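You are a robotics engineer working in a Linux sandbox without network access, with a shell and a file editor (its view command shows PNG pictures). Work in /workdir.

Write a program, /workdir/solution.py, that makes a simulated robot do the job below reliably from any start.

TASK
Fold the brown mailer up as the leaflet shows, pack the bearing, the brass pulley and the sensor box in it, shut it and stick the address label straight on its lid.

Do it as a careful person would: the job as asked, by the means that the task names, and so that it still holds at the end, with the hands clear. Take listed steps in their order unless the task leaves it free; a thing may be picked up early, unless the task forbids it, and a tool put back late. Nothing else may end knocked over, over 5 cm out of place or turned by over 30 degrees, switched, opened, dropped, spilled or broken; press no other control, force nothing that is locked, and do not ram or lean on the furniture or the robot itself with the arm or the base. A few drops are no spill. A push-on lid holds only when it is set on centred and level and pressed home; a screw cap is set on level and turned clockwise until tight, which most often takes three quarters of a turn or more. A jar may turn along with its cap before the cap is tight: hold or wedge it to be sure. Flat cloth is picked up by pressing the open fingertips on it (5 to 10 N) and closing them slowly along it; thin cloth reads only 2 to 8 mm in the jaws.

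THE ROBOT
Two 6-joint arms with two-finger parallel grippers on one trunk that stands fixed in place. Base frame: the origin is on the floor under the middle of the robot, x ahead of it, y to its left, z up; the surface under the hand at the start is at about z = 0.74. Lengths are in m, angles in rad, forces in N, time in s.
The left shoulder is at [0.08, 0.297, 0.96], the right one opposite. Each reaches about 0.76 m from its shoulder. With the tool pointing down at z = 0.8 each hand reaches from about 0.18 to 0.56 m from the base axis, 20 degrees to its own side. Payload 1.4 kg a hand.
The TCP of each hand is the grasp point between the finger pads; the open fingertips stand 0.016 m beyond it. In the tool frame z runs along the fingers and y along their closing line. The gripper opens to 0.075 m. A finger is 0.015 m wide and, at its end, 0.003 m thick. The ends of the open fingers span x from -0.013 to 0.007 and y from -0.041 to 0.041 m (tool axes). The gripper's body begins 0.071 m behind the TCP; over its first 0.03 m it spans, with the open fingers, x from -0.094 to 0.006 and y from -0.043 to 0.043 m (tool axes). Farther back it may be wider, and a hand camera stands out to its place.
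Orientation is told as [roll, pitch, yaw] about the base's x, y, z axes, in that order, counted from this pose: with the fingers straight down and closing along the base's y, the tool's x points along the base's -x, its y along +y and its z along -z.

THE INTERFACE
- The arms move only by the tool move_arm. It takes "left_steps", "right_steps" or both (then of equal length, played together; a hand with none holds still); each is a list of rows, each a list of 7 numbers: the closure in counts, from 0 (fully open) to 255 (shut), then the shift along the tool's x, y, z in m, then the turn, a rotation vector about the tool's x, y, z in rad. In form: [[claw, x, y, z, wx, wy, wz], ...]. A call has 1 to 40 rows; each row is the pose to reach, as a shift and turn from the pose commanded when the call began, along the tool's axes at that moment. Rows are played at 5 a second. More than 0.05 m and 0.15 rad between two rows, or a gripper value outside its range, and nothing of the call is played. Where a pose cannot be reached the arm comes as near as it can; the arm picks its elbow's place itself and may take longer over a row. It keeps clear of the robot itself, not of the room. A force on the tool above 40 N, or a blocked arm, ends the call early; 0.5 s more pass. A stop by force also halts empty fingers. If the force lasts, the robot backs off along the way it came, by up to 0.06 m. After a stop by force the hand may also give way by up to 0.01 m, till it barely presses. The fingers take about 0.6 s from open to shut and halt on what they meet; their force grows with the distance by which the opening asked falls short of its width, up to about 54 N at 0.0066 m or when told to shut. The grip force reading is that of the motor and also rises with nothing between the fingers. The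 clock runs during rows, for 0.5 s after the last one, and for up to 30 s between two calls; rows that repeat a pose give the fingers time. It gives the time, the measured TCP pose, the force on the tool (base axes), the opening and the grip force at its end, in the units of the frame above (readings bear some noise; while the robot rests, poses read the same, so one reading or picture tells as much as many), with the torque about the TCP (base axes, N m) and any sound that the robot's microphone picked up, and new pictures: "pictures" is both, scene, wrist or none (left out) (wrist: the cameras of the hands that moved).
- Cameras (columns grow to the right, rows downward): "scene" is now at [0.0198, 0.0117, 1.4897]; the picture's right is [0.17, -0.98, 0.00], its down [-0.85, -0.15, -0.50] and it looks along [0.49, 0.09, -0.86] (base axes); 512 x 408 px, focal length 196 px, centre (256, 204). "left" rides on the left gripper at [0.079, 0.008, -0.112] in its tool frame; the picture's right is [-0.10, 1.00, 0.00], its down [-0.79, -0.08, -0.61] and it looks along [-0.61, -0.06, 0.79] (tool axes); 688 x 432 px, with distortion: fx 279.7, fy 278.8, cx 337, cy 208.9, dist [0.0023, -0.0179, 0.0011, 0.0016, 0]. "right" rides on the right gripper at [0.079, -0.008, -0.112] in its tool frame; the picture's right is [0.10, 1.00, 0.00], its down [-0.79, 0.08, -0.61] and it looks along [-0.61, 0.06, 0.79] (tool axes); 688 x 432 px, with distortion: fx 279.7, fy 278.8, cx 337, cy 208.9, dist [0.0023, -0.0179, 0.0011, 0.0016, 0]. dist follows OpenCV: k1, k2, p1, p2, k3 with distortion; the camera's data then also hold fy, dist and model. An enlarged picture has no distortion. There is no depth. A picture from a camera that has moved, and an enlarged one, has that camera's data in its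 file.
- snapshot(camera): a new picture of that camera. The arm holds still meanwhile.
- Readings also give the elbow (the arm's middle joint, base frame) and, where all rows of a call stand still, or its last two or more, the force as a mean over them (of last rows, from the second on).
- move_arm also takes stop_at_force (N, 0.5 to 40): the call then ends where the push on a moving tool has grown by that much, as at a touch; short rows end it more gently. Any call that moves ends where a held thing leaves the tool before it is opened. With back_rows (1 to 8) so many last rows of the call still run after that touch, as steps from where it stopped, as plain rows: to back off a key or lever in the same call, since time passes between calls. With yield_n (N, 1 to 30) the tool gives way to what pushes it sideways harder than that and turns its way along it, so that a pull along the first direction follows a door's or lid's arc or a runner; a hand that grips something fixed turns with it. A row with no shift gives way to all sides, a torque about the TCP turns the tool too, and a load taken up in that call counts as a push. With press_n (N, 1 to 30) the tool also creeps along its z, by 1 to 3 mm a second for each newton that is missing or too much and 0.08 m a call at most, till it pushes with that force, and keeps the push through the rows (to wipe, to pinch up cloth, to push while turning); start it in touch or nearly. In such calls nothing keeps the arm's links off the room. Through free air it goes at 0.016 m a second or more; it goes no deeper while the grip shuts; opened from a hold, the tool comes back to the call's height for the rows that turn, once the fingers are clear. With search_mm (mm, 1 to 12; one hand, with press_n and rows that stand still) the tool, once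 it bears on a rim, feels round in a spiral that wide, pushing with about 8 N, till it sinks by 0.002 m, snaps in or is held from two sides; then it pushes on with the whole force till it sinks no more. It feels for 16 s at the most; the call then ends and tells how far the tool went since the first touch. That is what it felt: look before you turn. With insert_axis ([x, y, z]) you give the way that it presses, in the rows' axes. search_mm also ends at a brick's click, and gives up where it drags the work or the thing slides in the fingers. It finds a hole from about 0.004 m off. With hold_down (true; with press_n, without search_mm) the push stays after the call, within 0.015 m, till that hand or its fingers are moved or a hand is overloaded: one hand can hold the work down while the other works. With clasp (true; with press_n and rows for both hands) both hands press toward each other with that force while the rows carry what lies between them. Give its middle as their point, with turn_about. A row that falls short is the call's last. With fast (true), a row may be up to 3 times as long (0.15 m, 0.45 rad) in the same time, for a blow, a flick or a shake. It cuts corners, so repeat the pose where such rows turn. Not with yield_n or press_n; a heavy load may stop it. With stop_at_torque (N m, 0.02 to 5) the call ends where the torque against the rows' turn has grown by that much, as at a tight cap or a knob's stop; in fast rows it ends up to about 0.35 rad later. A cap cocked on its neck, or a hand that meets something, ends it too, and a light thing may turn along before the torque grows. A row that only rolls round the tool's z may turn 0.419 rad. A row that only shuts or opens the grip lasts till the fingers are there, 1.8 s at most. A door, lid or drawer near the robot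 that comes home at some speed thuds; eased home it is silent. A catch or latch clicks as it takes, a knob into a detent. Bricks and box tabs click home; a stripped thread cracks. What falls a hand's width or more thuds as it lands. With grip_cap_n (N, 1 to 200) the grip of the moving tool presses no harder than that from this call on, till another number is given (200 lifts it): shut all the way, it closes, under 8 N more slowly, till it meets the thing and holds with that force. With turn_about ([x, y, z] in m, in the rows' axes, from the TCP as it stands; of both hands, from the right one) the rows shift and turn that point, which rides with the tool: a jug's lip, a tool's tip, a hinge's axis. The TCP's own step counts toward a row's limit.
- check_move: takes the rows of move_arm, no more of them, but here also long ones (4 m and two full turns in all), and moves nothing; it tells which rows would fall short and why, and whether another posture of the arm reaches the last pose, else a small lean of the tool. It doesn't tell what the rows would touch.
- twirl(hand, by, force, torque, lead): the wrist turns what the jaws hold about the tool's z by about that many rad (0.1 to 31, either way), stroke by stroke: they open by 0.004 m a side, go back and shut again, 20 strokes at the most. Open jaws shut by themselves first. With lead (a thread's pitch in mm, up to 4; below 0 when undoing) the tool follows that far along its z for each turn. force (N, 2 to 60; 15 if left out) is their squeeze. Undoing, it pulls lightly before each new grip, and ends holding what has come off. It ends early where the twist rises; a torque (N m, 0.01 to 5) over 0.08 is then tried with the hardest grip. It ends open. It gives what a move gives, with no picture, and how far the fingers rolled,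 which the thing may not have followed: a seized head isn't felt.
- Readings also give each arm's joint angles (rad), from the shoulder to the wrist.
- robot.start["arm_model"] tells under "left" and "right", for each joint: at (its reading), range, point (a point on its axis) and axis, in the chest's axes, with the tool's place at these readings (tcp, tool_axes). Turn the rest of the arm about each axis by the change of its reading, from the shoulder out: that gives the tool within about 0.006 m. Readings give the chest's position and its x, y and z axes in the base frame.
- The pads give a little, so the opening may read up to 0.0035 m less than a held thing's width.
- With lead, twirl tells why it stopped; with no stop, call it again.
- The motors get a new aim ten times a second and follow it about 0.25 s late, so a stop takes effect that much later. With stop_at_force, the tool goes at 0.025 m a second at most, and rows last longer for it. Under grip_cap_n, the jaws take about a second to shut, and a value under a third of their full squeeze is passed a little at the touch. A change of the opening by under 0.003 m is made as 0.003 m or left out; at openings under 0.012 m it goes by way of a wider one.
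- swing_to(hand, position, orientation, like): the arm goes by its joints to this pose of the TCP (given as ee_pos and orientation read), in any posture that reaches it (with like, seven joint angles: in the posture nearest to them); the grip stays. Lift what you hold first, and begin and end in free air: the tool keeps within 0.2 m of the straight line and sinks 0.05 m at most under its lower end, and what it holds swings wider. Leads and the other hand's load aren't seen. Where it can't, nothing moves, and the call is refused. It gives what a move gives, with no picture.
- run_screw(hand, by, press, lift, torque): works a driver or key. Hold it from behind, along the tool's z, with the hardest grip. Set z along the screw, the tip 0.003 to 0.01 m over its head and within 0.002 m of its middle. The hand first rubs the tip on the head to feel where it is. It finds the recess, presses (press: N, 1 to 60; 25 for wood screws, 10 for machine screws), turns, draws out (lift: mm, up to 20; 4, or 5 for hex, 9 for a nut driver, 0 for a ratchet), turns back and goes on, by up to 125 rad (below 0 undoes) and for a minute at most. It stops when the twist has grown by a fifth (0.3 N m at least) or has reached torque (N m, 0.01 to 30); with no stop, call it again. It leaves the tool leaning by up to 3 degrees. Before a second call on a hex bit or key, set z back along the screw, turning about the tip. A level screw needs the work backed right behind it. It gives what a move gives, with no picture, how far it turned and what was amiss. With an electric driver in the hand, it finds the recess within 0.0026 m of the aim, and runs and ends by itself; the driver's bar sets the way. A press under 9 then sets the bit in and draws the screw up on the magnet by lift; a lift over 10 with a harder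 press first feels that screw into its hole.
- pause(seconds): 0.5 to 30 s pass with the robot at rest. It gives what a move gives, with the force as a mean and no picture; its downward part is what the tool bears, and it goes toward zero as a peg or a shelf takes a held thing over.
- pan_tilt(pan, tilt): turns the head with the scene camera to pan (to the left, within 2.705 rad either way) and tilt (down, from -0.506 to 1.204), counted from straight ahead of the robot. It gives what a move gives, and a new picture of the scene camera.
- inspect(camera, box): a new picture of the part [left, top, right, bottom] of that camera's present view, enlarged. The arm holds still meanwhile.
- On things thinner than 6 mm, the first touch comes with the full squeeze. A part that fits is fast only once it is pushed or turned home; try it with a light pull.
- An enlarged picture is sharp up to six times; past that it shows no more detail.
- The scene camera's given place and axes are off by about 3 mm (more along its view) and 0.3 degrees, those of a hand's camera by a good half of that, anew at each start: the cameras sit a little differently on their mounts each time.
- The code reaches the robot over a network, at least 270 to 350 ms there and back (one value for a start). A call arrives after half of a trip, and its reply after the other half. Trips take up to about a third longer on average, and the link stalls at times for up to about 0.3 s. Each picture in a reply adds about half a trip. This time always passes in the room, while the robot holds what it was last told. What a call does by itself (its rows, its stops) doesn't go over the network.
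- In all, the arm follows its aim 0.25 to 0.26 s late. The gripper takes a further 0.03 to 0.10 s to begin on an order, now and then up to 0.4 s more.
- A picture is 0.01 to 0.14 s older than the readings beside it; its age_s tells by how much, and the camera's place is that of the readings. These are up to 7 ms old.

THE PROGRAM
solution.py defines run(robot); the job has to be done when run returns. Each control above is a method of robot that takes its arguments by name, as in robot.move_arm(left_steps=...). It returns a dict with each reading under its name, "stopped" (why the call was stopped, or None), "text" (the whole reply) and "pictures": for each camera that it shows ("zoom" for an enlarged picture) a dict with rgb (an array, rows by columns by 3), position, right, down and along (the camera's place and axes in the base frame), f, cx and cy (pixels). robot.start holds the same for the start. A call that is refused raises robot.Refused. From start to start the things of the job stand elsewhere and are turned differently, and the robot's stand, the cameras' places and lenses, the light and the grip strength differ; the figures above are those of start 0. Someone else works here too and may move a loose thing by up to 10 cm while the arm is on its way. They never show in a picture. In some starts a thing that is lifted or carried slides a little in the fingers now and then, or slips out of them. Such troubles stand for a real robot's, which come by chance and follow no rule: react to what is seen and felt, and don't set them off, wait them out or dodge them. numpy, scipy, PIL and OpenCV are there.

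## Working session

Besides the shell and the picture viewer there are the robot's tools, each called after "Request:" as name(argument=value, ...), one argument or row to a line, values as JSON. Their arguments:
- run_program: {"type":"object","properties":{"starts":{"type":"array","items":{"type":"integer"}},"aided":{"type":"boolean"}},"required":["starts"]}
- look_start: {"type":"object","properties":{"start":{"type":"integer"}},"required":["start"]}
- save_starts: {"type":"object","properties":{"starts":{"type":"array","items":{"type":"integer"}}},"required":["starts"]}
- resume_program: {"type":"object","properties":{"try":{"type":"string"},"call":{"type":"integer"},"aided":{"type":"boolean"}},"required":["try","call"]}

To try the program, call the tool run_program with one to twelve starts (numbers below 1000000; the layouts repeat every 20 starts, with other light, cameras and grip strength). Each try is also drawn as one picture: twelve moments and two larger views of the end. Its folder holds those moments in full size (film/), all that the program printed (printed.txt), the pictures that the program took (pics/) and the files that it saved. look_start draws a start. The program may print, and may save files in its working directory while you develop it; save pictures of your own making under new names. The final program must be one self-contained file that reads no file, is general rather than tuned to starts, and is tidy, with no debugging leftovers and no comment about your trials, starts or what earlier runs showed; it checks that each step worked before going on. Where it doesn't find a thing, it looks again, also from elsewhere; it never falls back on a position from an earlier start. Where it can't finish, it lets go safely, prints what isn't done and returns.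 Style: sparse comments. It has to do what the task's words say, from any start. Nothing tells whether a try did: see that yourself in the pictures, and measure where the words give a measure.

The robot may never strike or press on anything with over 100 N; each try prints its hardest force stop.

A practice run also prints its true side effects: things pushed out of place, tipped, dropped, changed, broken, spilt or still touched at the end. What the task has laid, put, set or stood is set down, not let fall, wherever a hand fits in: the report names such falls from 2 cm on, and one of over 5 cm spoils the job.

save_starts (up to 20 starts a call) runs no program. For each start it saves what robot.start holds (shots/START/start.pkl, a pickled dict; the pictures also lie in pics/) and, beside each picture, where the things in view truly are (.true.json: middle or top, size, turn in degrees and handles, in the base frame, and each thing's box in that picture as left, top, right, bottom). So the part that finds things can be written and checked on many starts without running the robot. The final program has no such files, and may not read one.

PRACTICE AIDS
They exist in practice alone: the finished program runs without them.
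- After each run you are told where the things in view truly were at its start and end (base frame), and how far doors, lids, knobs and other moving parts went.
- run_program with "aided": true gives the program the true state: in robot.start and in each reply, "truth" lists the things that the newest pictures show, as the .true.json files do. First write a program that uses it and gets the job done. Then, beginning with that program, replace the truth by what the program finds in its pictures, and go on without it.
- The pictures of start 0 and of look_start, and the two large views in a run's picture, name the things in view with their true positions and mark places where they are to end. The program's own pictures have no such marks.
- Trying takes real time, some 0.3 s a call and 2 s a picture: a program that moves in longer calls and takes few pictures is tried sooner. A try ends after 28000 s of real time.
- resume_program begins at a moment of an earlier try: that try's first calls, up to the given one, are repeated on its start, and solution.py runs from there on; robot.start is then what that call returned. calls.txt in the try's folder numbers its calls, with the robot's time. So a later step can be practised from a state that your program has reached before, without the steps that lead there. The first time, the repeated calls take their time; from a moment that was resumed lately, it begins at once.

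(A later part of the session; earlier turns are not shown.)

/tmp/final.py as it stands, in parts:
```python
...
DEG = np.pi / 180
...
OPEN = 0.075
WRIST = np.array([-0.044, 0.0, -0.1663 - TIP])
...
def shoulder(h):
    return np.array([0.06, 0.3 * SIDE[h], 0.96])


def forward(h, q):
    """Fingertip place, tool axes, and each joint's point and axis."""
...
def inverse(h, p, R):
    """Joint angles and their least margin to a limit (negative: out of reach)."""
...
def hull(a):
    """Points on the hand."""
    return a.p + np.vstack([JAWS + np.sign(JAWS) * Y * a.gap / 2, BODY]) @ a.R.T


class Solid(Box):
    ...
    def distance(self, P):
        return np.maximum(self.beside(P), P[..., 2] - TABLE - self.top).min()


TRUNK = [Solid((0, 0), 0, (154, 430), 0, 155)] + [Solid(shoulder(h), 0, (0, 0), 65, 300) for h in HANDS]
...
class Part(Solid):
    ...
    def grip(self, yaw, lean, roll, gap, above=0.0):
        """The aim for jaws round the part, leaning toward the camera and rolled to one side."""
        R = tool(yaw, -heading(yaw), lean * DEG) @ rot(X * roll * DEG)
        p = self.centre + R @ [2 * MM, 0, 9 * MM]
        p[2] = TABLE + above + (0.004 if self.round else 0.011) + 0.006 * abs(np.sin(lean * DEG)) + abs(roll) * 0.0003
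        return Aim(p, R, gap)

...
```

View /tmp/m.png

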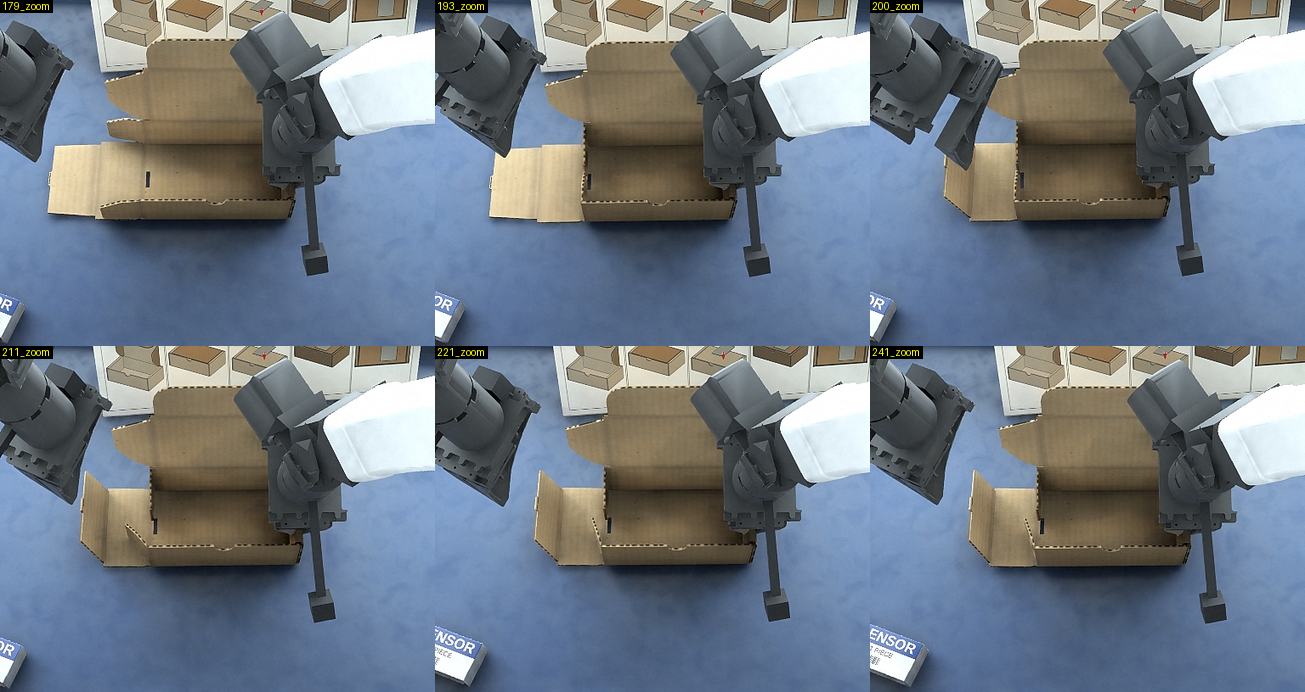

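```bash
cd /workdir; cat dev/t_plan.py; cat src/x_dbg.py | head -120; grep -h "space .* grip" runs/09*/log.txt | awk '{print}' | sed -E 's/^ *[0-9]+ //' | grep -E "\((2[0-9][0-9]) " | sort | uniq | cut -c1-120 | head -40
```

```text
from lib import *
exec(''.join(open('/workdir/src/'+f).read() for f in ('c_fold.py','d_pack.py','e_job.py')))
from parts import truth
NAME={'bearing':'bearing','pulley':'brass pulley','sensor box':'sensor box'}
LEAF={0:(.70,.12,-90),1:(.664,.06,-96),2:(.724,-.07,-86),3:(.72,.1,-90),4:(.76,.008,-82),5:(.872,-.168,-90),6:(.572,-.112,-90),7:(.648,.0,-90),8:(.756,.044,-92),9:(.688,-.112,-82),10:(.808,-.008,-90),11:(.648,-.084,-82),12:(.704,-.112,-84),13:(.672,-.116,-80),14:(.78,0,-90),15:(.66,-.1,-90),16:(.70,.1,-90),17:(.732,0,-86),18:(.73,-.03,-90),19:(.724,.05,-102)}
FR={5:.294,8:.298,14:.296,17:.25,18:.25,19:.25}
Folder.note=lambda *a,**k:None
I=lambda v:' '.join('%d'%round(x) for x in v)
class Cmd(Arms):
    def __init__(s): s.shift=np.zeros(3); s.offset={h:np.zeros(6) for h in HANDS}; s.trim={h:np.zeros(6) for h in HANDS}
def job(s):
    T=truth(s); J=Job.__new__(Job); J.arms=Cmd(); J.folds={}; m=T['brown mailer']; J.box=Box(m['centre'],m['yaw']*DEG)
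    J.things={n:Part(n,T[k]['centre'],T[k]['yaw']*DEG) for n,k in NAME.items()}; t=T['address label']; J.things['label']=Box(t['centre'],t['yaw']*DEG)
    f=Box(LEAF[s][:2],LEAF[s][2]*DEG); J.leaflet=Solid(f.at(0,40),f.yaw,(195,40),0,300); J.front=FR.get(s,0.2 if s in(0,1,2,3,10,12,13,15,16) else 0.187); J.left=0.51 if s in(5,6,9,12,17) else 0.56
    return J
if __name__=='__main__':
  for s in map(int,sys.argv[1:]):
    J=job(s); t0=time.time(); J.choose_places(); t1=time.time()
    print(s,{k:I([*b.centre[:2]*1000,b.yaw/DEG]) for k,b in J.places.items() if k!='lid'},'space',I([1000*x for x in J.space.values()]),I(J.pivot[:2]*1000),'t %.1f'%(t1-t0))
    parts={n:J.things[n] for n in PACKING}; stay={n:p for n,p in parts.items() if J.packing_room(n,parts)>0.004}; o='   stay '+''.join(n[0] for n in stay)
    while len(stay)<3:
        name = max((n for n in parts if n not in stay), key=lambda n: min(0.008, parts[n].best_grip(J.solids(n), (15, 42, -25))[0]) + parts[n].centre[1] / 100)
        sp,g=parts[name].best_grip(J.solids(name),(15,0,28,42,52,-12,-25),True); p,yaw=J.parking_spot(name,g,stay); stay[name]=J.things[name]=p
        o+=' | %s sp %d g(%s)->(%s)'%(name[0],sp*1000,I([g[0]/DEG,g[1],g[2],g[3]*1000]),I([*p.centre[:2]*1000,yaw/DEG]))
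    print(o,'rooms',I([1000*J.packing_room(n,stay) for n in PACKING]),'t %.1f'%(time.time()-t1)); t1=time.time(); o='   '
    for _ in range(4):
        turn=wrap(J.places['walls'].yaw-J.box.yaw); sc,cage,path=J.best_slide()
        if cage is None: o+=' NONE'; break
        last=np.linalg.norm(path[-1].centre-J.places['walls'].centre)<1e-4 and abs(wrap(path[-1].yaw-J.places['walls'].yaw))<1e-3
        cl=[min(x.distance(moved(b,rim_points({}))) for x in J.solids()) for b in path]
        o+=' [%.0f: turn %.0f/%.0f clear %d/%d %s]'%(sc*1000,(path[-1].yaw-path[0].yaw)/DEG,turn/DEG,cl[0]*1000,min(cl[1:])*1000,cage and ';'.join(I([*c[0][0][:2],*c[1]]) for c in cage.values())); J.box=path[-1]
        if last: break
    print(o,'t %.1f'%(time.time()-t1))


import sys, time, pickle, glob, os, traceback
sys.stdout = open('log.txt', 'w', buffering=1)
np.set_printoptions(linewidth=200, suppress=True)
T0 = time.time()
DBG = {'truth': {}}
TNAME = {'bearing': 'bearing', 'pulley': 'brass pulley', 'sensor box': 'sensor box', 'label': 'address label', 'stuck label': 'address label'}


def angles(r):
    ab = lambda n: ''.join(w[0] for w in n.replace('brown mailer ', '').split()) if n != 'brown mailer lid' else 'lid'
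    o = ' '.join('%s=%s' % (ab(t['name']), round(t['now'], 1) if 0.25 < abs(t['now']) < 5 else round(t['now'])) for t in sorted(r.get('truth', []), key=lambda t: t['name']) if 'now' in t and abs(t['now']) > 1.9)
    return o


def truepose(r):
    T = {t['name'].replace('brown mailer ', ''): t for t in r.get('truth', [])}
    if 'brown mailer' in T:
        m = T['brown mailer']; a0 = m['yaw'] * DEG
        d = [wrap(np.arctan2(t['axis'][1], t['axis'][0]) - a0, np.pi / 2) for t in r['truth'] if 'axis' in t and abs(t['axis'][2]) < 0.05]
        d = [x for x in d if abs(x) < 0.03]
        return Box(m['centre'], a0 + (np.mean(d) if d else 0))
    a, b = T.get('left outer wall'), T.get('right outer wall')
    if a and b and abs(a['now'] - b['now']) < 5:
        d = np.subtract(b['centre'], a['centre']); return Box(np.add(a['centre'], b['centre']) / 2, np.arctan2(d[1], d[0]))


class Counted:
    def __init__(self, robot):
        self.r, self.n, self.last, self.seen = robot, 0, robot.start, robot.start
        self.start, self.Refused = robot.start, robot.Refused

    def __getattr__(self, name):
        def call(**k):
            self.n += 1
            self.last = getattr(self.r, name)(**k)
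            if self.last.get('pictures'): self.seen = self.last
            return self.last
        return call


def I(v): return ' '.join('%d' % round(x) for x in v)


def note(F, tag, *hands, look=None):
    A = F.arms
    if not isinstance(A, Arms): return
    o = '%3d [%.0f] %s:' % (A.robot.n, A.reply['time_s'], tag)
    for h in hands:
        p, R = A.pose(h); a = A.aim[h]; M = F.axes(h)
        o += ' %s(%s) e(%s) g%.0f F(%s)' % (h[0], I(M.T @ (p - F.box.centre) * 1000), I(M.T @ (p - a.p) * 1000), A.gap(h) * 1000, I(M.T @ A.force(h)))
    if 'click' in A.reply['text']: o += ' CLICK'
    if look is not None and PEEK and any(k in tag for k in PEEK):
        F.eye.zoom(F.box.centre + F.axes(hands[0]) @ [look[0] * 0.5, look[1] * 0.5, 30] * MM, 0.13); o += ' ' + angles(A.robot.last)
    print(o)


def note_look(F, box, folds, seen, free):
    t = truepose(F.robot.seen)
    e = '' if t is None else 'err(%s %.1f)' % (I((box.centre - t.centre)[:2] * 1000), wrap(box.yaw - t.yaw) / DEG)
    print('%3d look (%s %.0f) seen %.2f %s %s | %s' % (F.robot.n, I(box.centre[:2] * 1000), box.yaw / DEG, seen, e, ' '.join('%s=%.0f' % (k, folds[k]) for k in free), angles(F.robot.seen)))


def note_thing(F, name, score, place, more=''):
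    for t in F.robot.seen.get('truth', []): DBG['truth'][t['name']] = t
    t = DBG['truth'].get(TNAME[name])
    e = '' if t is None or place is None else 'err(%s%s) tilt %s' % (I((place.centre - t['centre'])[:2] * 1000), ' %.0f' % (wrap(place.yaw - t['yaw'] * DEG) / DEG) if name in ('label', 'sensor box', 'stuck label') else '', t['tilt'])
    print('%3d %s %.2f (%s) %s %s' % (F.robot.n, name, score, I(place.centre[:2] * 1000), e, more))


Folder.note, Job.note_look, Job.note_thing = note, note_look, note_thing
PEEK = ()


class Pk(pickle.Pickler):
    def persistent_id(self, o):
        if isinstance(o, Counted): return 'ROBOT'
        return o.__name__ if isinstance(o, type) and o.__module__ == Pk.__module__ else None

    def reducer_override(self, o):
        if type(o).__module__ == Pk.__module__ and not isinstance(o, (type, Counted)) and hasattr(o, '__dict__') and not callable(o):
            d = dict(vars(o))
            if isinstance(o, Arms): d['reply'] = None
            if isinstance(o, View): d = {k: v for k, v in d.items() if k not in ('rgb', 'warmth', 'brown')}
            return type(o).__new__, (type(o),), d
        return NotImplemented


class Upk(pickle.Unpickler):
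    def persistent_load(self, name):
        return DBG['robot'] if name == 'ROBOT' else globals()[name]


def staged(robot, stages, last=None):
    if ':' in last: last = dict(k.split(':') for k in last.split(',')).get(os.getcwd().split('start')[-1])
    robot = DBG['robot'] = Counted(robot)
    key = lambda r: np.r_[r['time_s'] / 200, r['left_ee_pos'], r['right_ee_pos']]
    names = [n for n, _ in stages]; k0 = 0
    try:
        if robot.start['time_s'] > 0:
            files = sorted(glob.glob('/workdir/runs/*_%s/state_*.pkl' % os.getcwd().split('_')[-1]), reverse=True)[:120]
            d, st = min(((np.linalg.norm(s[0] - key(robot.start)), s) for s in (Upk(open(f, 'rb')).load() for f in files)), key=lambda x: round(x[0], 4))
            print('resumed', st[1], 'mismatch %.4f' % d)
            _, done, robot.n, F = st
            F.arms.reply = robot.start
            k0 = names.index(done) + 1
        else:
            F = Job(robot)
        for name, fn in stages[k0:names.index(last) + 1 if last else None]:
            fn(F)
            if robot.last is not F.arms.reply: F.arms.reply = robot.pause(seconds=0.5)
            print('== %s: call %d sim %d real %d' % (name, robot.n, F.arms.reply['time_s'], time.time() - T0))
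            with open('state_%s.pkl' % name, 'wb') as f: Pk(f).dump((key(F.arms.reply), name, robot.n, F))
    except Failed as e:
        print('FAILED', e)
        F.give_up()
    except Exception:
        print(traceback.format_exc()[-900:])
    robot.pan_tilt(pan=2.5, tilt=-0.5)
bearing 0.58 (241 230) err(1 8) tilt 0 space 19 grip [75.   15.    0.    0.08]
bearing 0.59 (201 187) err(-7 -1) tilt 0 space 8 grip [315.   -25.     0.     0.08]
bearing 0.59 (242 231) err(2 9) tilt 0 space 19 grip [75.   15.    0.    0.08]
bearing 0.61 (203 180) err(-5 -8) tilt 0 space 8 grip [315.   -25.     0.     0.08]
bearing 0.64 (203 183) err(-5 -5) tilt 0 space 11 grip [315.   -25.     0.     0.08]
bearing 0.77 (246 223) err(6 1) tilt 0 space 14 grip [300.    15.     0.     0.08]
bearing 0.84 (243 221) err(3 -1) tilt 0 space 14 grip [300.    15.     0.     0.08]
bearing 0.87 (291 192) err(-5 2) tilt 0 space 18 grip [330.    15.     0.     0.08]
bearing 0.91 (292 189) err(-4 -1) tilt 0 space 18 grip [330.    15.     0.     0.08]
bearing 0.91 (293 189) err(-3 -1) tilt 0 space 18 grip [330.    15.     0.     0.08]
bearing 0.94 (297 187) err(1 -3) tilt 0 space 21 grip [330.    15.     0.     0.08]
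pulley 0.66 (283 303) err(-1 -1) tilt 0 space 28 grip [315.    15.     0.     0.08]
pulley 0.73 (283 306) err(-1 2) tilt 0 space 28 grip [315.    15.     0.     0.08]
sensor box 0.77 (234 271) err(1 15 0) tilt 0 space 8 grip [69.   36.    0.    0.08]
sensor box 0.77 (234 272) err(1 16 0) tilt 0 space 8 grip [69.   36.    0.    0.08]
sensor box 0.83 (287 287) err(-2 3 0) tilt 0 space 31 grip [-6.    0.    0.    0.08]
```

```bash
cd /workdir/dev; cat > /tmp/t.py <<'EOF'
import sys; sys.path.insert(0,'/workdir/dev')
from t_plan import *
for n,c,g in (('sensor box',(.234,.272),(69,36)),('sensor box',(.237,.26),(69,36)),('sensor box',(.237,.253),(69,36)),('bearing',(.201,.187),(315,-25)),('bearing',(.241,.23),(75,15)),('bearing',(.246,.223),(300,15)),('bearing',(.292,.19),(330,15)),('bearing',(.323,.348),(345,42))):
    for z in (0,0.055):
        a=Part(n,c).grip(g[0]*DEG,g[1],0,OPEN,z); w=a.p+a.R@WRIST; q,m=inverse('left',a.p,a.R); P=forward('left',q)[2]
        print(n,c,g,z,'wrist',np.round(w,3),'r %.3f'%np.linalg.norm((w-shoulder('left'))[:2]),'q',np.round(q,2),'link',np.round(P[3],3),[round(s.distance(hull(a)),3) for s in TRUNK])
EOF
python3 /tmp/t.py; grep -h "!!" /workdir/runs/09[2-5]*/log.txt | grep -c "robot's body"; grep -l "robot's body" /workdir/runs/09[2-5]*/log.txt; sed -n 120,200p ../src/x_dbg.py
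```

```text
sensor box (0.234, 0.272) (69, 36) 0 wrist [0.21  0.209 0.928] r 0.175 q [ 0.55  0.16  2.71  0.4   0.62 -1.79] link [0.218 0.204 1.001] [np.float64(0.005), np.float64(0.045), np.float64(0.374)]
sensor box (0.234, 0.272) (69, 36) 0.055 wrist [0.21  0.209 0.983] r 0.175 q [ 0.55 -0.09  2.63  0.74  0.62 -1.79] link [0.218 0.204 1.056] [np.float64(0.005), np.float64(0.045), np.float64(0.374)]
sensor box (0.237, 0.26) (69, 36) 0 wrist [0.213 0.197 0.928] r 0.184 q [ 0.6   0.19  2.67  0.45  0.61 -1.85] link [0.223 0.19  1.001] [np.float64(0.008), np.float64(0.054), np.float64(0.364)]
sensor box (0.237, 0.26) (69, 36) 0.055 wrist [0.213 0.197 0.983] r 0.184 q [ 0.6  -0.04  2.58  0.77  0.61 -1.85] link [0.223 0.19  1.056] [np.float64(0.008), np.float64(0.054), np.float64(0.364)]
sensor box (0.237, 0.253) (69, 36) 0 wrist [0.213 0.19  0.928] r 0.188 q [ 0.63  0.21  2.64  0.47  0.6  -1.89] link [0.224 0.182 1.001] [np.float64(0.008), np.float64(0.056), np.float64(0.357)]
sensor box (0.237, 0.253) (69, 36) 0.055 wrist [0.213 0.19  0.983] r 0.188 q [ 0.63 -0.02  2.56  0.78  0.6  -1.89] link [0.224 0.182 1.056] [np.float64(0.008), np.float64(0.056), np.float64(0.357)]
bearing (0.201, 0.187) (315, -25) 0 wrist [0.28  0.108 0.893] r 0.292 q [0.72 0.66 2.13 0.79 0.03 0.06] link [0.303 0.088 0.96 ] [np.float64(0.005), np.float64(0.069), np.float64(0.34)]
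bearing (0.201, 0.187) (315, -25) 0.055 wrist [0.28  0.108 0.948] r 0.292 q [0.72 0.49 2.1  0.98 0.03 0.06] link [0.303 0.088 1.015] [np.float64(0.011), np.float64(0.069), np.float64(0.34)]
bearing (0.241, 0.23) (75, 15) 0 wrist [0.24  0.226 0.933] r 0.195 q [ 0.39  0.16  2.66  0.36  0.26 -1.7 ] link [0.242 0.225 1.007] [np.float64(0.02), np.float64(0.065), np.float64(0.364)]
bearing (0.241, 0.23) (75, 15) 0.055 wrist [0.24  0.226 0.988] r 0.195 q [ 0.39 -0.06  2.57  0.67  0.26 -1.7 ] link [0.242 0.225 1.062] [np.float64(0.02), np.float64(0.065), np.float64(0.364)]
bearing (0.246, 0.223) (300, 15) 0 wrist [0.244 0.227 0.933] r 0.198 q [ 0.38  0.13  2.72  0.09 -0.16  0.65] link [0.23  0.232 1.005] [np.float64(0.015), np.float64(0.048), np.float64(0.396)]
bearing (0.246, 0.223) (300, 15) 0.055 wrist [0.244 0.227 0.988] r 0.198 q [ 0.38 -0.12  2.62  0.43 -0.16  0.65] link [0.23  0.232 1.06 ] [np.float64(0.018), np.float64(0.048), np.float64(0.396)]
bearing (0.292, 0.19) (330, 15) 0 wrist [0.288 0.192 0.933] r 0.252 q [ 0.44  0.28  2.51  0.09 -0.02  0.08] link [0.271 0.2   1.005] [np.float64(0.018), np.float64(0.061), np.float64(0.413)]
bearing (0.292, 0.19) (330, 15) 0.055 wrist [0.288 0.192 0.988] r 0.252 q [ 0.44  0.08  2.44  0.36 -0.02  0.08] link [0.271 0.2   1.06 ] [np.float64(0.018), np.float64(0.061), np.float64(0.413)]
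bearing (0.323, 0.348) (345, 42) 0 wrist [0.241 0.37  0.913] r 0.194 q [-0.37  0.25  2.87 -0.6  -0.41  0.5 ] link [0.201 0.354 0.973] [np.float64(0.008), np.float64(0.063), np.float64(0.568)]
bearing (0.323, 0.348) (345, 42) 0.055 wrist [0.241 0.37  0.968] r 0.194 q [-0.37 -0.11  2.81 -0.18 -0.41  0.5 ] link [0.201 0.354 1.028] [np.float64(0.008), np.float64(0.063), np.float64(0.568)]
69
/workdir/runs/092_start100/log.txt
/workdir/runs/092_start104/log.txt
/workdir/runs/092_start107/log.txt
/workdir/runs/092_start114/log.txt
/workdir/runs/092_start116/log.txt
/workdir/runs/093_start104/log.txt
/workdir/runs/093_start107/log.txt
/workdir/runs/093_start110/log.txt
/workdir/runs/093_start116/log.txt
/workdir/runs/093_start122/log.txt
/workdir/runs/093_start129/log.txt
/workdir/runs/094_start133/log.txt
/workdir/runs/094_start135/log.txt
/workdir/runs/094_start138/log.txt
/workdir/runs/094_start146/log.txt
/workdir/runs/095_start149/log.txt
/workdir/runs/095_start166/log.txt
/workdir/runs/095_start169/log.txt
    robot.pan_tilt(pan=2.5, tilt=-0.5)


def calnote(F):
    x = F.cal.x
    print('cal', [F.cal.count(h) for h in HANDS], np.round(x[:6] / DEG, 1), np.round(x[12:18] / DEG, 1), np.round(x[24:] * 1000, 1))


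def placenote(F):
    print('places', {k: I([*b.centre[:2] * 1000, b.yaw / DEG]) for k, b in F.places.items()}, 'space', I([1000 * s for s in F.space.values()]), 'pivot', I(F.pivot[:2] * 1000), 'leaflet', I([*F.leaflet.at(0, -40)[:2] * 1000, F.leaflet.yaw / DEG]), 'edges', I([F.front * 1000, F.left * 1000]))


STAGES = [('survey', Job.survey), ('cal', lambda F: (F.measure_arms(), calnote(F))), ('plan', lambda F: (F.choose_places(), placenote(F))),
          ('clear', Job.clear_table), ('blank', Job.place_blank), ('cal2', lambda F: (F.refine_arms(), calnote(F))),
          ('front', Job.raise_front), ('back', Job.raise_back), ('take', Job.take_front), ('ears1', lambda F: F.fold_ears('right')), ('side1', lambda F: F.fold_side('right')),
          ('swap', Job.change_hands), ('ears2', lambda F: F.fold_ears('left')), ('side2', lambda F: F.fold_side('left')), ('set', Job.set_for_packing),
          ('bearing', lambda F: F.pack('bearing')), ('pulley', lambda F: F.pack('pulley')), ('sensor', lambda F: F.pack('sensor box')),
          ('wings', Job.fold_wings), ('flap', lambda F: F.flap('right')), ('shut', Job.close_lid),
          ('label', Job.stick_label)]
```

```bash
cd /workdir; grep -l check_move runs/*/calls.txt | head; grep -h "robot's body" runs/09[2-5]*/log.txt | sed -E 's/.*(left|right) *: row [0-9]+ \(row [0-9]+:/\1/' | cut -c1-100 | awk '{print $1, $(NF-4), $(NF-1)}' | sort | uniq -c | sort -k3 | tail -30; for f in runs/09[45]*/log.txt; do grep -B1 "robot's body" $f | grep -v '^!!' | grep -v '^--' | cut -c1-60 | head -3 | sed "s|^|${f:5:12} |"; done
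```

```text
runs/008_start0/calls.txt
runs/018_start1/calls.txt
runs/033_start1/calls.txt
      2 left 0.007 0.052
      1 !! 0.008 0.035
      1 left 0.008 0.052
      1 left 0.01 0.035
      4 left 0.01 0.052
      1 left 0.011 0.0
      2 left 0.011 0.017
      1 left 0.011 0.087
      2 left 0.012 0.017
      1 left 0.012 0.052
      1 left 0.013 0.052
      1 left 0.014 0.052
      1 left 0.015 0.0
      1 !! 0.015 0.052
      1 !! 0.016 0.052
      1 !! 0.02 0.052
      1 !! 0.02 0.07
      1 !! 0.021 0.0
      1 left 0.023 0.0
      2 left 0.024 0.0
      4 left 0.025 0.087
      3 left 0.026 0.052
      1 left 0.027 0.0
      1 left 0.027 0.052
      1 !! 0.031 0.105
      1 left 0.032 0.0
      1 !! 0.032 0.105
      1 !! body); 12
      8 !! by and
      4 !! the of
094_start133  46 [128] cage 19 turn -91 of -91 [(array([-138,   58]), (-4
094_start135  39 [95] parked [0.32 0.32] True: l(365 60 44) e(0 2 1) g46 
094_start138 178 [509] stroke 10: r(84 -27 11) e(-1 -7 -11) g9 F(-3 0 0)
094_start138 185 [531] stroke 16: r(84 -30 11) e(-1 -10 -12) g9 F(-3 1 -2
094_start146  55 [142] cage 17 turn -52 of -52 [(array([-138,   58]), (-4
094_start146  71 [168] cage 24 turn -51 of -51 [(array([-138,   58]), (-4
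094_start146 125 [336] wing pinched: r(93 165 22) e(1 1 2) g2 F(2 0 1) l(
095_start149  82 [256] wing pinched: r(90 165 23) e(-3 1 2) g3 F(2 -1 1) 
095_start166  75 [184] cage 18 turn -60 of -60 [(array([-138,   58]), (-4
095_start166  91 [210] cage 24 turn -59 of -59 [(array([-138,   58]), (-4
095_start169 == pulley: call 235 sim 621 real 1377
095_start169 239 sensor box 0.77 (234 272) err(1 16 0) tilt 0 space 8 gri
095_start169 244 [635] shut: l(270 -160 67) e(0 1 -1) g59 F(-1 3 0)
```

```bash
cd /workdir; for r in 008_start0 018_start1 033_start1; do echo == $r; grep -i -m6 -E "reach|short|row" runs/$r/printed.txt runs/$r/log.txt 2>/dev/null | cut -c1-400; grep -n -A6 check_move runs/$r/solution.py | head -20; done
```

```text
== 008_start0
runs/008_start0/printed.txt:left hand would fall short: row 1 (row 1: the arm would meet the robot's body; short by 0.046 m and 0.332 rad; no clear posture reaches the last pose from here)
runs/008_start0/printed.txt:     row=0 rwt=0 rbe=0 riw=0 rfe=0 bw=0 fw=0 rlw=0 lfe=0 lid=0 | [0.318, 0.12, 0.741] yaw -90.0 tilt 0
runs/008_start0/printed.txt:     row=0 rwt=0 rbe=0 riw=0 rfe=0 bw=0 fw=0 rlw=0 lfe=0 lid=0 | [0.318, 0.12, 0.741] yaw -90.0 tilt 0
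runs/008_start0/printed.txt:    held row=0 rwt=0 rbe=0 riw=0 rfe=0 bw=0 fw=0 rlw=0 lfe=0 lid=0 | [0.318, 0.12, 0.741] yaw -90.0 tilt 0
runs/008_start0/printed.txt:    free 20 row=0 rwt=0 rbe=0 riw=0 rfe=0 bw=0 fw=0 rlw=0 lfe=0 lid=0 | [0.318, 0.12, 0.741] yaw -90.0 tilt 0
runs/008_start0/printed.txt:    held row=0 rwt=0 rbe=0 riw=0 rfe=0 bw=0 fw=0 rlw=0 lid=0 lfe=0 | [0.318, 0.12, 0.741] yaw -90.0 tilt 0
96:    print(robot.check_move(left_steps=[[0]+list(Q.T@(p-q))+list(logR(Q.T@R))])['text'])
97-    b.move(left=[(p,R)]); b.show('left')
98-    robot.pan_tilt(pan=0.3,tilt=1.15)
99-    b.move(left=[T(-50,-140,40,30)+(255,)],right=[(W(75,30,40),R0,255)])
100-    b.move(right=[(W(75,30,0),R0)],step=0.01); b.show('right')
101-    b.move(right=[(W(75,0,0),R0)],step=0.005); b.show('right')
102-    r=look(b,W(0,-30,0))
== 018_start1
runs/018_start1/log.txt:     bw=0 fw=0 row=0 rbe=0 low=0 lbe=0 rwt=0 rfe=0 lid=0 lfe=0 | [0.372, -0.027, 0.741] yaw -99.0 tilt 0
runs/018_start1/log.txt:     bw=0 row=0 rbe=0 fw=0 rwt=0 rfe=0 lid=0 low=0 lbe=0 rlw=0 | [0.375, -0.055, 0.742] yaw -99.0 tilt 0
runs/018_start1/log.txt:     bw=0 row=0 fw=0 rbe=0 rwt=0 lid=0 rfe=0 low=0 lbe=0 rlw=0 | [0.37, -0.038, 0.741] yaw -99.0 tilt 0
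runs/018_start1/log.txt:     bw=0 fw=0 lbe=0 low=0 rbe=0 lid=0 row=0 lwt=0 lfe=0 rwt=0 | [0.37, -0.038, 0.741] yaw -99.0 tilt 0
runs/018_start1/log.txt:     bw=0 fw=0 row=0 rbe=0 low=0 rwt=0 rfe=0 lbe=0 lid=0 lfe=0 | [0.369, -0.036, 0.741] yaw -100.0 tilt 0
runs/018_start1/log.txt:     bw=0 fw=0 row=0 rbe=0 low=0 lbe=0 lid=0 rwt=0 rfe=0 lfe=0 | [0.369, -0.036, 0.741] yaw -100.0 tilt 0
529:            t = robot.check_move(left_steps=rows)['text']
530-            i = t.find('row')
531-            print(name, y, t[i:i + 150].replace('\n', ' '))
532-    robot.pan_tilt(pan=2, tilt=-0.4)
== 033_start1
747:        t = A.robot.check_move(right_steps=[row])['text']
748-        return 'body' not in t, t
749-    A.offset[h] = np.zeros(6)
750-    A.go({h: [Aim([0.38, -0.15, 0.85], tool(1.0), 0.03)]})
751-    F.box = Box((0, 0), -np.pi / 2)
752-    for u, z, pose, gap in ((25, 0, (102, 42, 13), 70), (60, 5, (90, 36, 18), 0), (60, 5, (90, 0, 0), 0), (60, 5, (0, 0, 0), 0), (60, 50, (0, 0, 30), 0), (100, 55, (110, 40, 22), 0),
753-                         (200, 0, (0, 12, 18), 70), (200, 0, (90, 0, 0), 0), (0, 0, (45, 35, 25), 0), (60, 120, (0, 0, 30), 0), (320, 0, (0, 0, 0), 0), (-60, 0, (90, 0, 0), 0)):
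```

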